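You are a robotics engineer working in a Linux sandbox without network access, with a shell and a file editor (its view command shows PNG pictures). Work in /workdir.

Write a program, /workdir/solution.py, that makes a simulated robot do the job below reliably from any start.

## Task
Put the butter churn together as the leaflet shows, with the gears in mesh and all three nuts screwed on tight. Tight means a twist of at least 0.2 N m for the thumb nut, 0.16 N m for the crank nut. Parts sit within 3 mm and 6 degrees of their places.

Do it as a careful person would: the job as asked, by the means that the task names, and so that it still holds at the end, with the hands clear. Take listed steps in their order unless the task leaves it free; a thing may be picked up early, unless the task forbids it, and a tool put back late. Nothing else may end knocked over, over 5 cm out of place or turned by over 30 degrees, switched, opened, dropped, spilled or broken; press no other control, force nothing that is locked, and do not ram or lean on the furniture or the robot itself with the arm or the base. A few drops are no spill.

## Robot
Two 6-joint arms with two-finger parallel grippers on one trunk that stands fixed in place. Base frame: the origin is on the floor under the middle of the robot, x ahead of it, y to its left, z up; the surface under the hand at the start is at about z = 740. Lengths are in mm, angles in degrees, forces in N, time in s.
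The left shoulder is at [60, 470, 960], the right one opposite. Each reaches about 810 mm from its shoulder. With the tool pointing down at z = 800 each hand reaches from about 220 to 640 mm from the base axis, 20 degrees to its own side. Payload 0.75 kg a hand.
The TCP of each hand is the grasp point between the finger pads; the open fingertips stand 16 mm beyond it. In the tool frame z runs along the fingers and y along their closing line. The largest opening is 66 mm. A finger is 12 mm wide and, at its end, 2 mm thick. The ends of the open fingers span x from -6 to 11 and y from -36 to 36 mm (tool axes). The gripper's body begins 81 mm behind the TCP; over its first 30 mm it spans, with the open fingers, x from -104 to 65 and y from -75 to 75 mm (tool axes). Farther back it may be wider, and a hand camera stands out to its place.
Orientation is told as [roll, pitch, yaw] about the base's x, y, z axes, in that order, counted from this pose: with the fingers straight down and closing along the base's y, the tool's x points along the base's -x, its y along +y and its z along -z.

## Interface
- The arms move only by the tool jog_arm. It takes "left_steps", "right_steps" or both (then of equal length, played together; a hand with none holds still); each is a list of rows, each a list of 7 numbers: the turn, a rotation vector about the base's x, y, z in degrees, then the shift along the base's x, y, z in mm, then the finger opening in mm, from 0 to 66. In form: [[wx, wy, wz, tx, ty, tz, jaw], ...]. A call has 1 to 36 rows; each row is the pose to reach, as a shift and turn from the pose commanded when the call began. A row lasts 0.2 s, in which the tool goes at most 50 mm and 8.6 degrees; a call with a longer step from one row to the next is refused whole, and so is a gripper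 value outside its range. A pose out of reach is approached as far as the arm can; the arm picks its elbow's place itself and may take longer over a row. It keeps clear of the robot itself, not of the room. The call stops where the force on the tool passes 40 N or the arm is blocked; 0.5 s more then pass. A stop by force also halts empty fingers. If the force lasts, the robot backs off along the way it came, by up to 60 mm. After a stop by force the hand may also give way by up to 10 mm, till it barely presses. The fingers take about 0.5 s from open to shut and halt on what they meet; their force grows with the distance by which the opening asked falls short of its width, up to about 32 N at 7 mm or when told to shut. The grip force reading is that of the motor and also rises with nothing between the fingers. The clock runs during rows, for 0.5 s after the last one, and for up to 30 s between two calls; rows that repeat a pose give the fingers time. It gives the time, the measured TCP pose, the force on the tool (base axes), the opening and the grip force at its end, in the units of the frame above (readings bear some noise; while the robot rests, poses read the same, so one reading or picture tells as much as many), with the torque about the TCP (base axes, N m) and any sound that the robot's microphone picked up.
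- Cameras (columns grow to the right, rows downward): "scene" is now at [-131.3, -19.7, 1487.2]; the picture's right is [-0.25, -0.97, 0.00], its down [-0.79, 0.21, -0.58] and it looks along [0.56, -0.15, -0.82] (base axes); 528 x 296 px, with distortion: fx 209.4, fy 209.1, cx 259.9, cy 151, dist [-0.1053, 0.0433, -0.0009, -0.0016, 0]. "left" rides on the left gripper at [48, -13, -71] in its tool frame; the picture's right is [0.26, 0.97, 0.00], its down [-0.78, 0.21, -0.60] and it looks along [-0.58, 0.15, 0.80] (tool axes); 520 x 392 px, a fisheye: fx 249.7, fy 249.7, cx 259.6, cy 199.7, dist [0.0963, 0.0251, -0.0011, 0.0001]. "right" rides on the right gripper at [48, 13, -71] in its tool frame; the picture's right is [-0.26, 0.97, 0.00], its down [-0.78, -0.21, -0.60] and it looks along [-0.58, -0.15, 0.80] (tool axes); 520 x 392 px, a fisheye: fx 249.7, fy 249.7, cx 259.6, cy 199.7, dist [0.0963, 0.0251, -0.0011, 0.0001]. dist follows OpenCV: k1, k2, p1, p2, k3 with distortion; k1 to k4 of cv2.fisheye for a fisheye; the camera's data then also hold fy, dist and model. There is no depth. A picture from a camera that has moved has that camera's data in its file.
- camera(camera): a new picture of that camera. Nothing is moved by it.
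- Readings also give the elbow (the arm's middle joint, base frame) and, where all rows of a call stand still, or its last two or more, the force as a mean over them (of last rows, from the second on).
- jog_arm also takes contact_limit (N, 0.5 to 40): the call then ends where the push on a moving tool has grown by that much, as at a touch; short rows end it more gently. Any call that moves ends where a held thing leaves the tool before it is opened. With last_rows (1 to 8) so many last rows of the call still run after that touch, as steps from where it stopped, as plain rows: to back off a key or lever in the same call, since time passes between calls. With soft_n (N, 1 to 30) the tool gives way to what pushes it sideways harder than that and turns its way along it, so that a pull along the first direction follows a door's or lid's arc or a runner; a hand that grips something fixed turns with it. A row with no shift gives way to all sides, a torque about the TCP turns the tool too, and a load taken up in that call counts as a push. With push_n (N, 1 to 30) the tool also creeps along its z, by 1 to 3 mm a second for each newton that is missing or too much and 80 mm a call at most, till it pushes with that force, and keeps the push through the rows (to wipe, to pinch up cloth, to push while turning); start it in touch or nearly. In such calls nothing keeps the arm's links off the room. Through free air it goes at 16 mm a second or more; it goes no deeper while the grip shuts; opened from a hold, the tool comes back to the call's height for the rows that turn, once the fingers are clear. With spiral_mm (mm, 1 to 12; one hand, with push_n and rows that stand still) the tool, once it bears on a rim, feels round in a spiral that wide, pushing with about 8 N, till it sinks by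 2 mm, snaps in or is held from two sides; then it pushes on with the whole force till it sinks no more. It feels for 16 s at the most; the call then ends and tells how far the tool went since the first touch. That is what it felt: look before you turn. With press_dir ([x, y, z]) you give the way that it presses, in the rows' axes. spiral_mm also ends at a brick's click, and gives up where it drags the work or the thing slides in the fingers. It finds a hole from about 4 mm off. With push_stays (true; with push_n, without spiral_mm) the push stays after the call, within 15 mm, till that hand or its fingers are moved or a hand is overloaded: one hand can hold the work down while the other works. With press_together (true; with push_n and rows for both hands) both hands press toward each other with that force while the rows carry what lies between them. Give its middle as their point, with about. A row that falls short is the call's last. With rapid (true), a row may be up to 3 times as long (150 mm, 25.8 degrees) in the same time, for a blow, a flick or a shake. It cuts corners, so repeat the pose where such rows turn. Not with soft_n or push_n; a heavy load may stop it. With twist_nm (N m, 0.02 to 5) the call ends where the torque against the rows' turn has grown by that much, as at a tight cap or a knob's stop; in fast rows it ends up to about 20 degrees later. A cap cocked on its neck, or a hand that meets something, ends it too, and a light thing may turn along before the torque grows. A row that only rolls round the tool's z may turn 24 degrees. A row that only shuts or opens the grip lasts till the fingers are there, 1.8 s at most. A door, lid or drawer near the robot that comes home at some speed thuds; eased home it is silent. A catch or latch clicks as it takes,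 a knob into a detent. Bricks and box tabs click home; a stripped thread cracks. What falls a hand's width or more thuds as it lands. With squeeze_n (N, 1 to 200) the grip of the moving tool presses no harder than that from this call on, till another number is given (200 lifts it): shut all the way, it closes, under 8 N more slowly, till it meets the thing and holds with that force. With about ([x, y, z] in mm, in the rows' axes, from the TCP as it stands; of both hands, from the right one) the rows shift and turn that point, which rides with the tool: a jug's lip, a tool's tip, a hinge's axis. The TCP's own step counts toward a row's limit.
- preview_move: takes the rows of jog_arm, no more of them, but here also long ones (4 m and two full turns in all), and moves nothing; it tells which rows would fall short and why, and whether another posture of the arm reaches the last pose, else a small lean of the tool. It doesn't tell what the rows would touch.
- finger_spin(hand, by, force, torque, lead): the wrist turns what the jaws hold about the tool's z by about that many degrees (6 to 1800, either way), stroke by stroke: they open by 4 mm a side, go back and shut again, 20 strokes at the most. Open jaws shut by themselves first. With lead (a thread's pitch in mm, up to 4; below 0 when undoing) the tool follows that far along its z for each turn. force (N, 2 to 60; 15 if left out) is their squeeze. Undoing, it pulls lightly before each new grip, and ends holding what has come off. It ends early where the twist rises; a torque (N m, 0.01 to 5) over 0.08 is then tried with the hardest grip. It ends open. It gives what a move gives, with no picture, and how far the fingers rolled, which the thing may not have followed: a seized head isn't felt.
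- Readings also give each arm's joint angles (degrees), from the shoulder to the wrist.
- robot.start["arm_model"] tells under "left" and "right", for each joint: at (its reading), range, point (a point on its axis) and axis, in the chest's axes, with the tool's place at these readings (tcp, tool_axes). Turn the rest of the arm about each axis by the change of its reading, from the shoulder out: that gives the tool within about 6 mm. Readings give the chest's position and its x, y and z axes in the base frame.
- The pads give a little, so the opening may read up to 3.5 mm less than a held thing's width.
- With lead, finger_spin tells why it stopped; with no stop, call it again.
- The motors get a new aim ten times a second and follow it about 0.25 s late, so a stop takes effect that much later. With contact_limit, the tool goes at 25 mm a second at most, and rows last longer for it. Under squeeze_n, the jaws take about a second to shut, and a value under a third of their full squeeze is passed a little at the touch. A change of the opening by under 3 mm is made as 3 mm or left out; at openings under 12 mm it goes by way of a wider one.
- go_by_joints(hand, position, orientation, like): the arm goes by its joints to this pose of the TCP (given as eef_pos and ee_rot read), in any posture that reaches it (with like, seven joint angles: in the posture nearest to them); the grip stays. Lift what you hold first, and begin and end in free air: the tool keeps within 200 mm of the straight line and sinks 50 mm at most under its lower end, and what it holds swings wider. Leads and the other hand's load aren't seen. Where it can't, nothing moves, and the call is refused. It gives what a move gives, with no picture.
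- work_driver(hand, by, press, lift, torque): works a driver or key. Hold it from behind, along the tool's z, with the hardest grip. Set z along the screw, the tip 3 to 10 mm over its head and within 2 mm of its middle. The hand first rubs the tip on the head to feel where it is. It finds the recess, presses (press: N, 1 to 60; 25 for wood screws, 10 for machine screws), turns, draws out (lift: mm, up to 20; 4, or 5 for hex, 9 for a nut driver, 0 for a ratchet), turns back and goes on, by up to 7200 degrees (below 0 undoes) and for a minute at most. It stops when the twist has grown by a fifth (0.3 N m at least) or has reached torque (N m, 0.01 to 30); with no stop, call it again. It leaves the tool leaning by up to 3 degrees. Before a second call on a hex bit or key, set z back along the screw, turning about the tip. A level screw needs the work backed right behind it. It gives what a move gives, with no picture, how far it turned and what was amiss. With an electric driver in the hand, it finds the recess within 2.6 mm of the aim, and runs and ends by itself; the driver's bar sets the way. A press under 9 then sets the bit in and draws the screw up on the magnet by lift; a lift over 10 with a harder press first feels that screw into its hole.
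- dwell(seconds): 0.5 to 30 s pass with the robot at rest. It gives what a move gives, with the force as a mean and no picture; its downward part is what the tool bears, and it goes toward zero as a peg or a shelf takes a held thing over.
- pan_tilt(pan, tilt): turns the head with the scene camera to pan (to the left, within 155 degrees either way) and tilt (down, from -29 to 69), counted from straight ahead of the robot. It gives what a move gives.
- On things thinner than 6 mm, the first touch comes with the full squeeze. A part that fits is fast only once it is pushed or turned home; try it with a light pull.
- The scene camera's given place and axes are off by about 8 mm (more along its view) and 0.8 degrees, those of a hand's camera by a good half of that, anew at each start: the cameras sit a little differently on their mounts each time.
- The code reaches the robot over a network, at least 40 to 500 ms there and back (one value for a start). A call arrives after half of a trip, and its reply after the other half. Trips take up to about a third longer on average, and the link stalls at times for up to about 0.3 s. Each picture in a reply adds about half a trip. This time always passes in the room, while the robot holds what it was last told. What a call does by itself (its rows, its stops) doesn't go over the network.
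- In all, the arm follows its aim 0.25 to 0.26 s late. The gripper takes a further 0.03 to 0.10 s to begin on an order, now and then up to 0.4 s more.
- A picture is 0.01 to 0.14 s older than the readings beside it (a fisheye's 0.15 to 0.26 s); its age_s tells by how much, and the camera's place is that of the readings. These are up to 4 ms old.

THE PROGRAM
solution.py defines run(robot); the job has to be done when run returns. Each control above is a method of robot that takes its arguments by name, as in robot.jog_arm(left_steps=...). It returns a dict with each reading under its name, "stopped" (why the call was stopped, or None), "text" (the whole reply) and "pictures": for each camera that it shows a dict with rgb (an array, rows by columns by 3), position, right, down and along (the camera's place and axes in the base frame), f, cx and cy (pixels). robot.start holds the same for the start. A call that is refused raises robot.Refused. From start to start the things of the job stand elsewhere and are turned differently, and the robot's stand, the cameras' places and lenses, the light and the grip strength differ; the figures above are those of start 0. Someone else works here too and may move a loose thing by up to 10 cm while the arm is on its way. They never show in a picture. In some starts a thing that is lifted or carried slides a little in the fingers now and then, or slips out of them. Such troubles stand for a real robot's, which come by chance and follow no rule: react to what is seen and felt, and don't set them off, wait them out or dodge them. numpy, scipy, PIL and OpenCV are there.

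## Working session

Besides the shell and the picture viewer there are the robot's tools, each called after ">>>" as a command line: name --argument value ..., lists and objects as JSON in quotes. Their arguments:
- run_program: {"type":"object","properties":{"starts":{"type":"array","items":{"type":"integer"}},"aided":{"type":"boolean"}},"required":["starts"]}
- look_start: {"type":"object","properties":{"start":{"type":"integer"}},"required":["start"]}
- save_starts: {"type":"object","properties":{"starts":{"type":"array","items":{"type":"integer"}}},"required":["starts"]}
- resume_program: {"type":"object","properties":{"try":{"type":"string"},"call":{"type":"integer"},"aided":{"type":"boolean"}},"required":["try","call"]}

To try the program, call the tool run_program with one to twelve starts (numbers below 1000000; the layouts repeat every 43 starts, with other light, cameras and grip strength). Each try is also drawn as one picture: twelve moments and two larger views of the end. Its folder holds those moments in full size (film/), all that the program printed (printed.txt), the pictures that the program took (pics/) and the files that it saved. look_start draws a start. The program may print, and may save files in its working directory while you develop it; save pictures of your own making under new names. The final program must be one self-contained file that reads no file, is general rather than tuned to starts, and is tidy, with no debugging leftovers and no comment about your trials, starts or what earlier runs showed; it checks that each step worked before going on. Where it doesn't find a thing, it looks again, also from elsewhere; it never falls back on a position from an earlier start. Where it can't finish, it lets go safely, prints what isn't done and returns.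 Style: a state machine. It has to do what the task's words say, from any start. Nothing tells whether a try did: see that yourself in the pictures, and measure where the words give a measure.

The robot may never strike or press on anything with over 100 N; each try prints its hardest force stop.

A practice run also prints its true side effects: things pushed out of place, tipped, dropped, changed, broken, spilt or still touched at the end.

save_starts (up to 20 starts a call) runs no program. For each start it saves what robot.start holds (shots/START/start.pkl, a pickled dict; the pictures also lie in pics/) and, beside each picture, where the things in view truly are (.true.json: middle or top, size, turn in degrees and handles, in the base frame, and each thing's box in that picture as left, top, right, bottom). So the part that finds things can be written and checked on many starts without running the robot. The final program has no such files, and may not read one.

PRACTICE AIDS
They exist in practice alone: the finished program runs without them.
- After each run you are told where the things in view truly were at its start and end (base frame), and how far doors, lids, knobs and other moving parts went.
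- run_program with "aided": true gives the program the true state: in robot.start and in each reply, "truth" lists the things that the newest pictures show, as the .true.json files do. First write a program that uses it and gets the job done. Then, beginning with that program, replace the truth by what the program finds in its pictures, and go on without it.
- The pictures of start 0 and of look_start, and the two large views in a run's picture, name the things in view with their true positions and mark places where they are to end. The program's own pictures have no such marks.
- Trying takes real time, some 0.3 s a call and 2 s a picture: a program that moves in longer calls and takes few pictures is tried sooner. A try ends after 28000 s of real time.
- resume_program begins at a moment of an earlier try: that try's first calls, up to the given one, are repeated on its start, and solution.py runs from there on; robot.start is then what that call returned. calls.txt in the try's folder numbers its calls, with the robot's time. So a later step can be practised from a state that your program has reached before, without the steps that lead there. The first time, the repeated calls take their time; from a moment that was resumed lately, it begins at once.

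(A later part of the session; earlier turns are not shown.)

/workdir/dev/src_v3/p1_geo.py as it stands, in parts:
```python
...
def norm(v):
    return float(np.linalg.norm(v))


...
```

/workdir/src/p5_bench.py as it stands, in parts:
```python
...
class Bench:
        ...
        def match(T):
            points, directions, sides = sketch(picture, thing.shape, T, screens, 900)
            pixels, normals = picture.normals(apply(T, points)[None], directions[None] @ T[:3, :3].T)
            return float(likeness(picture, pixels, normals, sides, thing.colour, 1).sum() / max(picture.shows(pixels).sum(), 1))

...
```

View /workdir/pics/m.png

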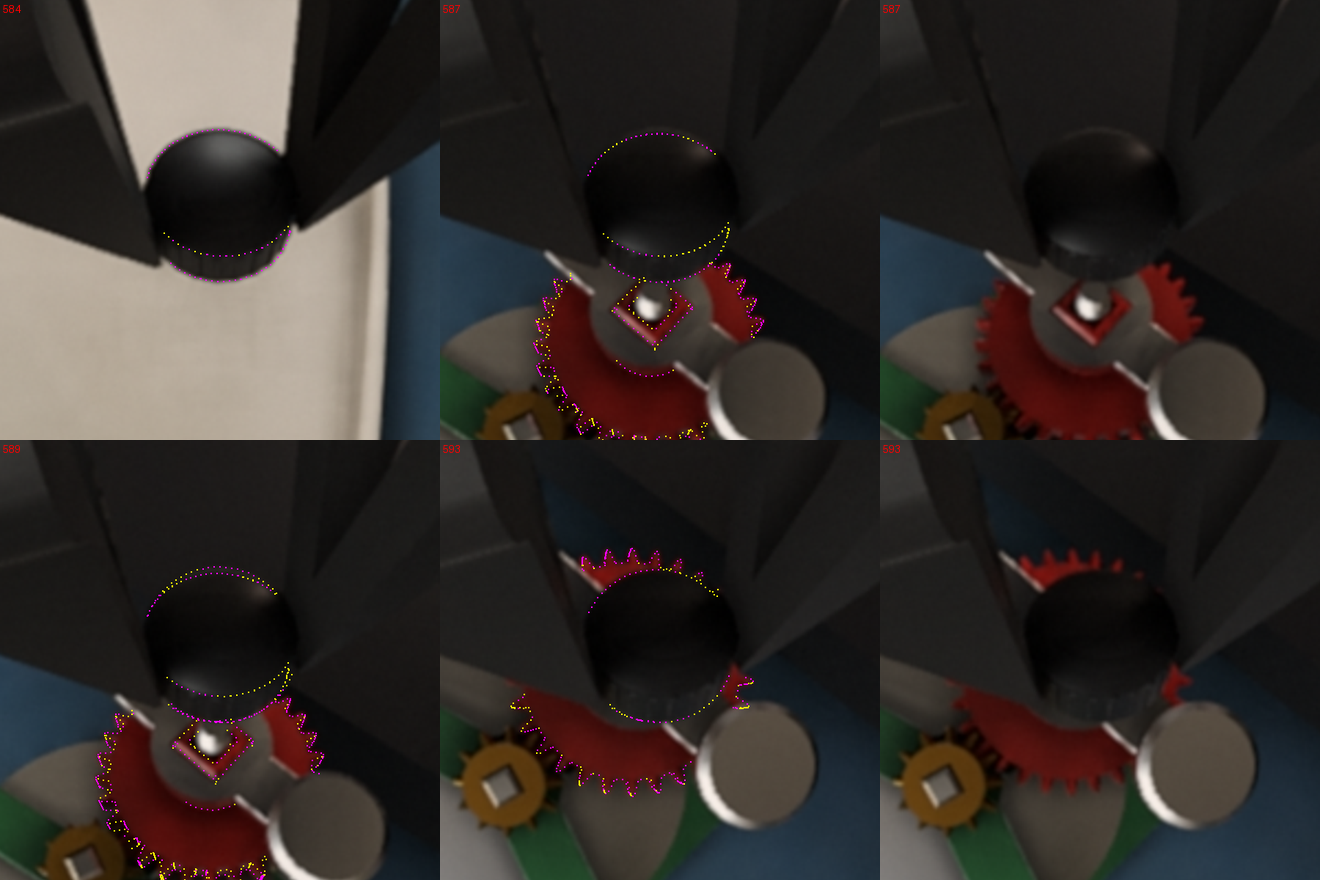

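```bash
cd /workdir/runs; python3 - <<'E'
import re,glob,collections,numpy as np
for f in sorted(glob.glob('02[5-9]_start*/out.txt')+glob.glob('03*_start*/out.txt')):
    G=collections.OrderedDict()
    for l in open(f):
        m=re.match(r'\s+(\d+) see (.*?)\* ([\d.]+)/(\d+)/([\d.]+)( BAD)? by \[(.*?)\](.*)',l)
        if m: G.setdefault((int(m.group(1)),m.group(2)),[]).append((float(m.group(3)),float(m.group(5)),np.array(m.group(7).split(),float),m.group(8).strip()))
    seen=set()
    for (n,name),v in G.items():
        b=v[0]; best=max(v,key=lambda x:x[1])
        big=lambda x: np.hypot(*x[2][3:5])>5 or np.linalg.norm(x[2][:2])>2.5
        if name not in seen and (best is not b and best[1]>1.08*b[1] or big(b) and b[1]>0):
            seen.add(name); x=best if best[1]>1.08*b[1] else b
            print(f[:-8].replace('_start',':'),n,name[:12],f'{b[0]}/{b[1]} -> {x[0]}/{x[1]}',v.index(x) if x is b else [i for i,y in enumerate(v) if y is x][0],np.round(x[2]).astype(int),x[3][-22:])
E
```

```text
026:1 351 second thumb 0.79/1.98 -> 0.79/1.98 0 [ 3  1  0  0 -4  0] err [ 5.9  5.6 -1.1]
026:1 512 crank nut 0.55/0.0 -> 0.57/1.32 1 [0 0 0 1 0 0] r [6.  5.4 0.6] tilt 3
026:15 136 jar 0.59/1.17 -> 0.59/1.17 0 [-3 -2 -2 -3  0  3] -1.4 -5.   3.4] tilt 2
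026:15 207 paddle 0.47/1.02 -> 0.47/1.02 0 [ 1  5  0  2 -1  2]  -3.  32.3] 0.0 tilt 3
028:10 146 paddle 0.76/1.86 -> 0.76/1.86 0 [1 3 0 0 0 0]  [-3.1  5.6  1. ] -0.4
028:10 181 lid 0.62/1.17 -> 0.62/1.17 0 [ 3  3  0  0  0 -1] err [-1.6  5.1  2.9]
028:10 358 second thumb 0.8/2.16 -> 0.8/2.16 0 [ 3 -2  1  0  1  0] r [1.6 1.8 1.1] tilt 3
028:11 566 crank nut 0.49/0.0 -> 0.58/1.64 2 [ -6  -1 -24   1  -4   0] .1  -2.7 -29.2] tilt 2
028:12 566 crank nut 0.56/1.05 -> 0.6/1.67 2 [ -6   2 -27   1  -3   0] .   -3.6 -29.9] tilt 5
028:3 217 bridge 0.68/1.85 -> 0.68/1.85 0 [ 0  0 -3  0  6  0]   0.5  5.5] 0.4 tilt 7
028:3 586 crank nut 0.77/1.41 -> 0.65/1.55 2 [ -6  -1 -23   4  -5   0] .4   1.8 -28.5] tilt 2
028:4 154 paddle 0.25/0.0 -> 0.72/1.96 5 [  3   2   2   1  -1 -18] err [6.  1.  2.1] 0.6
028:5 558 crank nut 0.87/2.6 -> 1.0/3.28 1 [ 0  2  2 19 -5  0] err [-1.7  0.3  3.9]
028:6 274 first thumb  0.81/2.01 -> 0.81/2.01 0 [-1  3  1  1  2  0] err [1.2 1.  0.8]
028:8 179 paddle 0.77/1.92 -> 0.77/1.92 0 [ 1 -2  0 -1  0 -1] -10.5   6.5   0.4] 0.9
028:9 116 jar 0.67/1.22 -> 0.67/1.22 0 [ 1 -3 -3 -3 -2  2]  4.2 -2.8  4.9] tilt 3
028:9 545 crank nut 0.66/1.21 -> 0.69/1.62 2 [ -4   0 -27   3  -4   0] .7   0.8 -31. ] tilt 2
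031:13 122 jar 0.52/0.95 -> 0.79/1.41 4 [-2 -7 -5 -4  1 -1]  0.6 -3.5  7.2] tilt 4
031:13 440 second thumb 0.77/2.33 -> 0.77/2.33 0 [-4  4  0  1  0  0] -1.4 -2.3 -1.1] tilt 2
031:14 366 second thumb 0.79/1.97 -> 0.79/1.97 0 [ 3 -1 -1 -1 -3  0] err [-0.7 -3.7  0.9]
031:15 139 jar 0.63/1.19 -> 0.63/1.19 0 [-2  0 -1 -1  0  2] err [-2.6 -3.4  3.9]
031:16 397 second thumb 0.64/0.0 -> 0.65/1.85 2 [1 0 8 1 1 0] err [-2.1 -0.5  0.9]
031:18 584 crank nut 0.8/1.42 -> 0.66/1.55 2 [ -4  -1 -23   2  -6   0] .6   2.1 -28. ] tilt 2
031:19 603 second thumb 0.81/2.19 -> 0.81/2.19 0 [3 0 0 0 3 0] err [-4.8  1.9 -0.8]
031:43 356 second thumb 0.67/1.75 -> 0.73/1.91 1 [ 0  0  0 -1  1  0] err [-5.7  1.9  1.9]
031:44 140 jar 0.66/1.24 -> 0.66/1.24 0 [ 5  2  1  0  0 -2] err [ 3.7 11.7  5.6]
031:44 167 paddle 0.74/1.84 -> 0.74/1.84 0 [ 4  0  1  0  0 -2]  [-2.8  9.2  1. ] -0.1
031:44 207 lid 0.66/1.21 -> 0.66/1.21 0 [ 4  3  0  0  0 -1] err [ 0.  10.8  4.6]
031:44 464 second thumb 0.83/2.05 -> 0.83/2.05 0 [ 3  0  1 -1  1  0] err [5.5 7.2 0.2]
031:44 688 crank nut 0.66/1.36 -> 0.64/1.67 2 [-6 -2 -8  2 -2  0] .8   6.1 -13. ] tilt 2
031:49 362 second thumb 0.69/1.84 -> 0.69/1.84 0 [ 3  0  0 -1 -2  0] err [-0.2  0.7 -0.1]
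031:49 575 crank nut 0.62/1.36 -> 0.6/1.65 2 [ -8  -1 -25  -1   4   0] .6  -1.3 -31.2] tilt 2
034:16 126 jar 0.62/1.25 -> 0.62/1.25 0 [-2 -1  0 -1  0  2] err [ 0.4 -0.3  2.5]
034:16 276 first thumb  0.84/2.35 -> 0.84/2.35 0 [-1  0  1  1  5  0] err [ 1.9 -1.3  0.3]
034:19 408 second thumb 0.82/2.28 -> 0.82/2.28 0 [-1  0  2  4  4  0] err [-5.8  1.8 -0.6]
034:48 578 crank nut 0.86/2.58 -> 0.99/3.19 1 [ 1  3  1 19 -6  0] err [-3.6 -1.3  3.7]
034:51 143 paddle 0.59/1.68 -> 0.59/1.68 0 [ 2 -1  0  0 -1  0] r [-8.4  5.2  0.3] 0.0
034:54 120 jar 0.67/1.26 -> 0.67/1.26 0 [-2  1  0  0  0  1] -3.6  3.9  3.2] tilt 2
035:2 427 second thumb 0.77/2.19 -> 0.77/2.19 0 [ 0 -1 -3 -7  0  0] r [1.4 3.2 2.3] tilt 8
035:45 229 lid 0.62/1.19 -> 0.62/1.19 0 [ 2  0  0 -1 -5  0] r [2.  4.1 5.7] tilt 3
035:46 589 crank nut 0.54/0.0 -> 0.72/1.4 2 [  2   2   9  11 -24   1] err [ 0.9 -4.8  2.6]
035:51 115 jar 0.64/1.23 -> 0.64/1.23 0 [-3  1  0 -1  0  2] err [-5.   7.2  2.1]
035:51 585 crank nut 0.62/1.46 -> 0.62/1.71 2 [ -5   0 -25   3  -8   0] .8  -0.1 -31. ] tilt 2
035:54 120 jar 0.66/1.24 -> 0.66/1.24 0 [-3 -2  0 -1  1  1] -3.8  4.2  2.9] tilt 2
035:57 653 crank nut 0.73/1.55 -> 0.87/1.99 1 [  2   1   2   8 -20  -1] -1.  -2.6  3.7] tilt 2
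035:58 569 crank nut 0.6/1.37 -> 0.6/1.56 2 [  3   0   8   2 -25   1] -1.  -1.4  3.3] tilt 2
```

```bash
cd /workdir; wc -l src/*; cat src/p6_hand.py
```

```text
   271 src/p1_geo.py
   250 src/p2_parts.py
   259 src/p3_sight.py
   328 src/p4_arm.py
   255 src/p5_bench.py
   417 src/p6_hand.py
   300 src/p7_job.py
  2080 total
# ---------------------------------------------------------------- a hand at work

CLEAR = 10.0
BACK_OFF = 70.0
LIFT = 40.0
SEATED = 3.0
STROKE = 158.0
FINGERTIP = 16.2
PAD_MIDDLE = 3.0
OVER_RIM = 10.0

Grasp = namedtuple('Grasp', 'cost thing grip tool')


def backed(T, distance):
    return T @ pose((0, 0, -distance))


def raised(T, height):
    return shifted(T, height * UP)


def grasp_pose(thing, grip, yaw, lean):
    """The tool's pose in the axes of the thing that it pinches."""
    axes = turn((0, 0, yaw)) @ turn((0, -lean, 0)) @ DOWN
    slant = np.radians(abs(lean))
    point = np.r_[grip.at, grip.tip + (FINGERTIP - grip.pinch[2]) * np.cos(slant) + 5.5 * np.sin(slant)]
    return pose(turn((0, 0, yaw * thing.round)) @ point - axes @ grip.pinch, axes)


def variants(grip):
    """A grip, and its stand-ins for cramped places, each with what it costs to fall back on it."""
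    yield 0, grip
    yield 1, grip._replace(opening=grip.width + 10)
    if grip.tip < OVER_RIM < grip.top - 4.5:
        yield 3, grip._replace(tip=OVER_RIM, opening=grip.width + 10)


class Hand(Arm):
    """An arm that knows the bench and handles its things."""

    def __init__(self, robot, side, bench):
        super().__init__(robot, side)
        self.bench, self.sign = bench, np.sign(self.chain.shoulder[1])
        self.idle_twists = [-0.13]

    # -- getting about

    def room(self, T, opening, without=None):
        """The hand's room from all things, and from the table but for the fingers' ends."""
        points, margins = hand_skin(round(opening))
        points = apply(T, points)
        return min((points[:, 2] - margins)[margins > 5].min() - TABLE, self.bench.gap(points, margins, without))

    def load_room(self, T):
        """The load's room, even if it slides down."""
        if self.cargo is None:
            return np.inf
        points = apply(raised(T @ self.cargo.held, -self.cargo.leeway), self.cargo.skin)
        return min(points[:, 2].min() - TABLE, self.bench.gap(points))

    def within_reach(self, T):
        """The pose, drawn toward the shoulder if need be."""
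        out = self.chain.wrist(T) - self.chain.shoulder
        excess = norm(out[:2]) - np.sqrt(max(REACH ** 2 - out[2] ** 2, 0))
        return shifted(T, -max(excess, 0) * unit(out * (1, 1, 0)))

    def cleared(self, T):
        """The pose, raised till the hand and its load are well clear of all things."""
        for height in range(0, 300, 6):
            U = self.within_reach(raised(T, height))
            if min(self.room(U, max(self.jaw, self.opening)), self.load_room(U)) >= CLEAR:
                break
        return U

    def go(self, goal):
        """Goes to a pose, over whatever is in the way."""
        if not self.sure:
            self.anchor()
        way = self.way(goal)
        lifts = maximum_filter1d([(self.cleared(T) - T)[2, 3] for T in way], 5)
        lifts = np.minimum(np.maximum.accumulate(lifts), np.maximum.accumulate(lifts[::-1])[::-1])
        path = [self.within_reach(raised(T, lift)) for T, lift in zip(way, lifts)]
        if lifts[0] > 0:
            self.travel(path[0], 20)
        self.follow([self.pose, *path[1:]], 35 if self.cargo is None else 25)
        if lifts[-1] > 0:
            self.travel(goal, 15)

    def park(self):
        place = np.array([330, self.sign * 380, 1010.0])
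        if norm(self.pose[:3, 3] - place) > 25:
            self.jaw = OPEN
            self.go(pose(place, self.axes(place, 0, -self.sign * 20)))
        self.sure = False

    def view(self, place, distance, lean=0, roll=0, gauge=False):
        """A picture with this place in the part of it that the fingers leave free."""
        offset = np.array([48, 0, -71]) + distance * np.array([-0.31, 0, 0.95])
        for lean in range(lean, 46):
            axes = self.axes(place, lean, roll)
            T = pose(place - axes @ offset, axes)
            if self.stretch(T) < REACH - 8:
                break
        self.jaw = OPEN
        self.go(self.cleared(T))
        return self.snap(gauge)

    def strain(self, poses, grip, without=None, roll=0.0):
        """How awkward it is to shut or open at the first pose and pass the others: infinite where that is not possible."""
        if max(map(self.stretch, poses)) > REACH - 2:
            return np.inf
        shutting = min(self.room(poses[0], opening, without) for opening in (grip.width + 2, (grip.width + grip.opening) / 2))
        if shutting < -2:
            return np.inf
        room, joints = min(shutting + 4, *(self.room(T, grip.opening, without) for T in poses)), self.joints_for(poses[0])
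        low, high = self.chain.limits.T
        if room < -2 or joints[4] < 15 or (joints < low + 8).any() or (joints > high - 8).any():
            return np.inf
        points = apply(poses[0], hand_skin(round(grip.opening))[0])
        beyond = (points[:, 0] - 0.58 * (points[:, 2] - TABLE)).max() - 645
        return abs(joints[5] - roll) / 60 + max(35 - joints[4], 0) / 10 + 0.8 * max(6 - room, 0) + np.clip(beyond / 15, 0, 2)

    # -- taking

    def best_grasp(self, thing, usual):
        if not fallen(thing.pose):
            heading = bearing(thing.pose[:3, 3] - self.chain.shoulder) - yaw_of(thing.pose)
            ways = list(itertools.product(range(usual.lean, 39, 3), usual.yaws or heading + np.arange(-150, 151, 15)))
        else:
            upward = bearing(thing.pose[2, :3])
            ways = [(side * lean, upward + 90 * (1 + side) + skew)
                    for lean in range(12, 140, 4) for side in (1, -1) for skew in (0, 15, -15)]
        best = Grasp(np.inf, thing, usual, None)
        for (extra, grip), (lean, yaw) in itertools.product(variants(usual), ways):
            cost = extra + abs(abs(lean) - grip.lean) / 10 + 3 * (lean != 0 and not any(grip.pinch[:2]))
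            if cost < best.cost:
                tool = grasp_pose(thing, grip, yaw, lean)
                T = thing.pose @ tool
                cost += 2 * sum(apart(thing.pose, U) < 20 and abs(U[:3, 1] @ T[:3, 1]) > 0.75 for U in thing.misses)
                cost += self.strain([T, backed(T, BACK_OFF / 2), backed(T, BACK_OFF), raised(T, LIFT)], grip, thing)
                best = min(best, Grasp(cost, thing, grip, tool), key=lambda grasp: grasp.cost)
        return best

    def reach_for(self, grasp):
        """Brings the open fingers around a thing, looking twice on the way."""
        thing, self.jaw = grasp.thing, grasp.grip.opening
        self.go(backed(thing.pose @ grasp.tool, BACK_OFF))
        for doubt, distance, pace in ((RESTING, 28, 20), (KNOWN, 5, 10)):
            fit = self.bench.measure_loose(self.snap(), thing, thing.pose, doubt)
            swung = tilt_of(inv(thing.pose) @ fit.seen) > 25
            thing.pose = fit.seen if fit.good else thing.pose
            if swung or not fit.good:
                thing.sure = False
                raise Trouble(f'the {thing.name} is not where it was')
            self.travel(backed(thing.pose @ grasp.tool, distance), pace)
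        self.settle(thing.pose @ grasp.tool, grasp.grip.pinch, (0.7, 0.8, 1.1))

    def clasp(self, name, width, leeway=2.8):
        if abs(self.grip(0) - width) > leeway:
            raise Trouble(f'the fingers closed to {self.opening:.0f} mm, not on the {name}')

    def pick_up(self, grasp):
        part, grip = grasp.thing, grasp.grip
        self.reach_for(grasp)
        if self.grip(0) > grip.width + 2.8 and not fallen(part.pose):
            self.grip(grip.opening)
            self.settle(raised(part.pose @ grasp.tool, 2.5), grip.pinch, (1, 0.8, 1.5))
        self.clasp(part.name, grip.width, grip.width / 2 if fallen(part.pose) else 2.8)
        held = inv(self.pose) @ part.pose
        part.held = part.grasped = shifted(held, (0, -apply(held @ grasp.tool, part.grip.pinch)[1], 0))
        self.cargo, part.score = part, np.inf
        self.travel(raised(self.pose, LIFT), 12)
        self.check_hold(self.snap(), first=True)

    def check_hold(self, picture, first=False):
        """Sees how the load lies in the fingers, where it may have slid or swung."""
        part = self.cargo

        def measure(drop, slack):
            held = shifted(part.grasped, -drop * part.grasped[:3, 2])
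            lever = carry_over(inv(held))
            doubt = lever @ spread(1.5 * slack, 1, 1.5 * slack, 1.5, 2.5 * slack, 2.5, about=part.grip.pinch) @ lever.T
            return self.bench.measure(picture, part, picture.tool @ held, doubt, VIEW_DOUBT / 100, first)
        fit, slid = measure(0, 1), False
        if first or fit.score < 0.9 * part.score:
            for other in (measure(drop, 3) for drop in np.arange(0, part.leeway, 7)):
                if other.score > (1.0 if slid else 1.08) * fit.score and part.could_hang(inv(picture.tool) @ other.seen):
                    fit, slid = other, True
        if fit.good:
            part.held, part.score = inv(picture.tool) @ fit.seen, fit.score
            part.grasped = part.held if slid or first else part.grasped
        part.pose = picture.tool @ part.held

    def release(self, opening):
        """Lets go and draws the fingers back."""
        if self.cargo is not None:
            self.cargo.pose, self.cargo.held, self.cargo = self.pose @ self.cargo.held, None, None
        self.relax()
        self.grip(opening)
        self.travel(self.within_reach(backed(self.pose, 55)), 15)

    # -- putting down

    def holding(self, T):
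        """The tool's pose that holds the load at T."""
        return T @ inv(self.cargo.held)

    def gap_to(self, T):
        """The shift and turn that would bring the load to T."""
        return self.miss(self.holding(T), self.cargo.held[:3, 3])

    def lie_on(self, spot, yaw, tilt):
        """The load's pose on a spot of the table, tipped toward the side that lets the hand stand steeper."""
        part = self.cargo
        axes = turn((0, 0, yaw)) @ turn(tilt * unit(np.cross(UP, part.held[2, :3]) + 1e-9))
        points = part.skin @ axes.T
        return pose(self.bench.rested(upright(*spot, TABLE))[:3, 3] - (*points[:, :2].mean(0) * (tilt > 45), points[:, 2].min()), axes)

    def free_spot(self, taker, lane):
        """A pose for the load that leaves room around it and that the taker reaches with ease: upright, if that can be."""
        part, bench, best = self.cargo, self.bench, (12.0, None)
        now = self.pose[:2, 3]
        tilts = [(0, 0), (1, 8), (2, 16), (3.5, 22)] + ([] if part.lying is None else [(5, tilt_of(part.lying))])
        spots = sorted(np.mgrid[240:500:20, -380:390:20].reshape(2, -1).T, key=lambda spot: norm(spot - now))
        for spot, (extra, tilt), yaw in itertools.product(spots, tilts, range(0, 360, 30)):
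            cost = extra + norm(spot - now) / 100
            if cost < best[0]:
                T = self.lie_on(spot, yaw, tilt)
                cost += 2 * abs(T[:2, 2] @ unit(spot - taker.chain.shoulder[:2])) * (tilt > 45)
                easy = taker.stretch(pose(T[:3, 3] + (part.grip.tip + 90) * UP, taker.axes(T[:3, 3], part.grip.lean))) < REACH - 25
                if cost < best[0] and easy and bench.gap(apply(T, part.skin)) > 25 and not bench.hinders(part, T, lane):
                    cost += self.strain([self.holding(raised(T, height)) for height in (0, LIFT)], part.grip)
                    best = min(best, (cost, T), key=lambda choice: choice[0])
        if best[1] is None:
            raise Trouble(f'there is no room to put the {part.name} down')
        return best[1]

    def set_down(self, T):
        part = self.cargo
        self.go(self.holding(raised(T, 25)))
        self.check_hold(self.snap())
        self.travel(self.holding(raised(T, 6)), 10)
        for _ in range(4):
            before = self.gap_to(T)[2]
            self.dip((0, 0, min(before, 0) - 3), part.held[:3, 3])
            if self.gap_to(T)[2] < before + 1:
                break
        self.release(part.grip.opening)
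        if not fallen(T):
            part.pose = self.bench.rested(upright(*part.pose[:3, 3], yaw_of(part.pose)))

    # -- putting on

    def see_churn(self, picture, guide):
        """Brings the churn's place up to date by one of its parts; tells whether enough of that showed."""
        guide = self.bench.named[guide]
        expected = upright(*guide.pose[:2, 3], TABLE + guide.place[2], yaw_of(guide.pose))
        for doubt in (KNOWN, RESTING):
            fit = self.bench.measure(picture, guide, expected, doubt)
            if guide is self.bench.frame and fit.share < 0.2:
                break
            if fit.good:
                self.bench.move_churn(fit.seen @ inv(guide.local))
                return True
        return False

    def watch(self):
        picture = self.snap()
        self.check_hold(picture)
        return self.see_churn(picture, self.cargo.seat.guide)

    def best_seat(self):
        """The load's pose in the frame that this hand reaches most easily, or None if it is held badly for that."""
        part = self.cargo
        lean = tilt_of(pose(axes=DOWN) @ part.held)
        if part.thread and (lean > 4.5 or norm(part.held[:2, 3]) > 2.0) or part.seat.period and lean > 45:
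            return None
        seats = self.bench.seats(part)
        strains = [self.strain([self.holding(raised(self.bench.frame.pose @ seat, height)) for height in (0, part.seat.entry + 30)],
                               part.grip, roll=-110 if part.thread else 0) for seat in seats]
        return seats[np.argmin(strains)] if min(strains) < np.inf else None

    def hover(self, seat):
        """Brings the load to just above where it meets its seat; where it hides the churn, the camera looks from the side."""
        part, frame = self.cargo, self.bench.frame

        def above(height):
            return self.holding(raised(frame.pose @ seat, part.seat.entry + height))
        door = self.holding(shifted(frame.pose @ seat, frame.pose[:3, :3] @ part.seat.door)) if part.seat.door else above(24)
        for aside in (0, 100, -100):
            self.go(self.cleared(self.within_reach(door @ pose((0, aside, 0)))))
            if self.watch():
                break
        else:
            frame.sure = False
            raise Trouble('the churn is not where it was')
        if aside:
            self.go(self.cleared(door))
        top = above(20 if part.seat.door else (self.pose - above(0))[2, 3])
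        self.travel(top, 15)
        self.settle(top, part.held[:3, 3], (1.5, 3, 1.5), 3)
        self.watch()
        self.travel(above(10), 15)
        self.settle(above(6), part.held[:3, 3], (1.2, 2.5, 1.2), 4)
        self.watch()

    def feel_about(self, seat, attempt):
        """Lifts the load off what it has met, and comes down a little to one side."""
        if attempt % 3 == 0:
            self.watch()
        gap = self.gap_to(self.bench.frame.pose @ seat)
        aside = turn((0, 0, 137.5 * attempt)) @ (0.7 * np.sqrt(max(attempt - 2, 0)), 0, 0)
        period = self.cargo.seat.period
        twist = gap[5] + (0, 0, 3, -3, 6, -6)[attempt % 6] * (0.2 if period == 360 else 1) if period else 0
        self.peck(0.8 * (gap[:3] + aside) * (1, 1, 0), self.cargo.held[:3, 3], -twist * self.chain.sense)

    def lower(self, seat):
        """Feels the load onto what it goes on, and down till it sits."""
        part, attempts = self.cargo, 0
        aim = height = -self.gap_to(self.bench.frame.pose @ seat)[2]
        while height > SEATED or (height < aim + 1.5 and height > -SEATED):
            gap = self.gap_to(self.bench.frame.pose @ seat)
            if height > aim + 3.5:
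                if part.seat.entry > 15 and height < min(SEATED + attempts / 2, 5.5):
                    break
                if attempts == 18:
                    raise Trouble(f'the {part.name} stays {height:.0f} mm above its seat')
                self.feel_about(seat, attempts)
                attempts += 1
            elif 14 < height < part.seat.entry - 2:
                aim = max(height - 14, 6)
                centre = self.gap_to(self.bench.frame.pose @ pose(part.place, seat[:3, :3]))[:2]
                self.slide(shifted(self.pose, np.r_[0.5 * (centre - np.clip(centre, -1.5, 1.5)), aim - height]))
            else:
                aim = min(max(height - 12, -4), part.seat.entry - 6, height - 3)
                self.dip(np.r_[gap[:2] * (height > part.seat.entry), aim - height], part.held[:3, 3])
            height = -self.gap_to(self.bench.frame.pose @ seat)[2]

    # -- screwing

    def start_thread(self, seat):
        """Stands the nut on its stud and gives it a first turn, in which it has to stay there."""
        nut = self.cargo

        def off_stud():
            self.watch()
            return self.gap_to(raised(self.bench.frame.pose @ seat, nut.seat.entry))[:3]
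        self.dip(self.gap_to(raised(self.bench.frame.pose @ seat, nut.seat.entry - 5))[:3], nut.held[:3, 3])
        for attempt in range(7):
            gap = off_stud()
            if norm(gap[:2]) < 1.2 + 0.1 * attempt and abs(gap[2]) < SEATED:
                break
            self.peck(0.8 * gap * (1, 1, 0), nut.held[:3, 3])
        before, angle = self.pose, self.joints[5]
        stopped = self.roll(STROKE - angle, 12, twist_nm=0.15)['stopped']
        nut.turned = self.joints[5] - angle
        drawn_down = (before - self.pose)[2, 3] > 0.45 * PITCH * nut.turned / 360
        if stopped or norm(off_stud()[:2]) > (3.2 if drawn_down else 1.8):
            self.roll(-nut.turned, 16)
            raise Trouble(f'the thread of the {nut.name} did not take')
        self.bench.mount(nut, self.pose @ nut.held)
        nut.held, self.cargo = None, None

    def around(self, nut, height=0.0):
        """The tool's pose, rolled as it is now, that pinches a nut on its stud."""
        height += nut.still_to_go + nut.grip.tip + 1 + FINGERTIP
        return nut.pose @ upright(0, 0, height, yaw_of(inv(nut.pose) @ self.pose @ pose(axes=DOWN))) @ pose(axes=DOWN)

    def check_around(self, nut, leeway):
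        if norm(self.miss(self.around(nut), nut.grip.pinch)[:2]) > leeway:
            raise Trouble(f'the fingers do not stay around the {nut.name}')

    def regrip(self, nut, firmly=False):
        """Opens, rolls back well above the bridge and shuts again. A firm grip lies deeper, with the nut in the middle of the pads."""
        self.relax()
        self.grip(nut.grip.opening - 4)
        self.settle(self.around(nut, 4), nut.grip.pinch, (2, 2.5, 3))
        self.check_around(nut, 5)
        self.roll(-STROKE - self.joints[5], 23)
        self.check_around(nut, 10)
        self.settle(self.around(nut) @ pose((-PAD_MIDDLE * firmly, 0, 2 * firmly)), nut.grip.pinch, (1, 1.5, 1.5))
        self.clasp(nut.name, nut.grip.width)

    def run_down(self, nut):
        """Turns a nut stroke by stroke till it is nearly down, and notes the twist that the wrist reads meanwhile."""
        while nut.turned < nut.thread.turn - 60:
            if self.joints[5] > STROKE - 25 or self.jaw > 0:
                self.regrip(nut)
            angle = self.joints[5]
            self.roll(min(STROKE - 12 - angle, nut.thread.turn - 50 - nut.turned), 16, twist_nm=0.15)
            nut.turned += self.joints[5] - angle
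            if self.reply['stopped']:
                break
            self.idle_twists.append(self.twist)

    def wrench(self, nut):
        """Turns on in small steps till the nut is tight or the fingers slide over its knurl; gives the greatest twist."""
        self.regrip(nut, firmly=True)
        most, borne = 0.0, 0
        while most < nut.thread.twist and borne < 70 and self.joints[5] < STROKE - 12 and self.opening > nut.grip.width - 2:
            step = 2.5 if most > 0.1 else 6
            self.roll(step, axis=PAD_MIDDLE)
            most = max(most, np.median(self.idle_twists) - self.twist)
            borne += step * (most > 0.1)
            nut.turned += step
        return most

    def tighten(self, nut):
        for _ in range(3):
            self.run_down(nut)
            twist = self.wrench(nut)
            if twist > nut.thread.needed + 0.02:
                break
        self.release(nut.grip.opening - 4)
        if twist < nut.thread.needed:
            raise Trouble(f'the {nut.name} is not tight yet')
```

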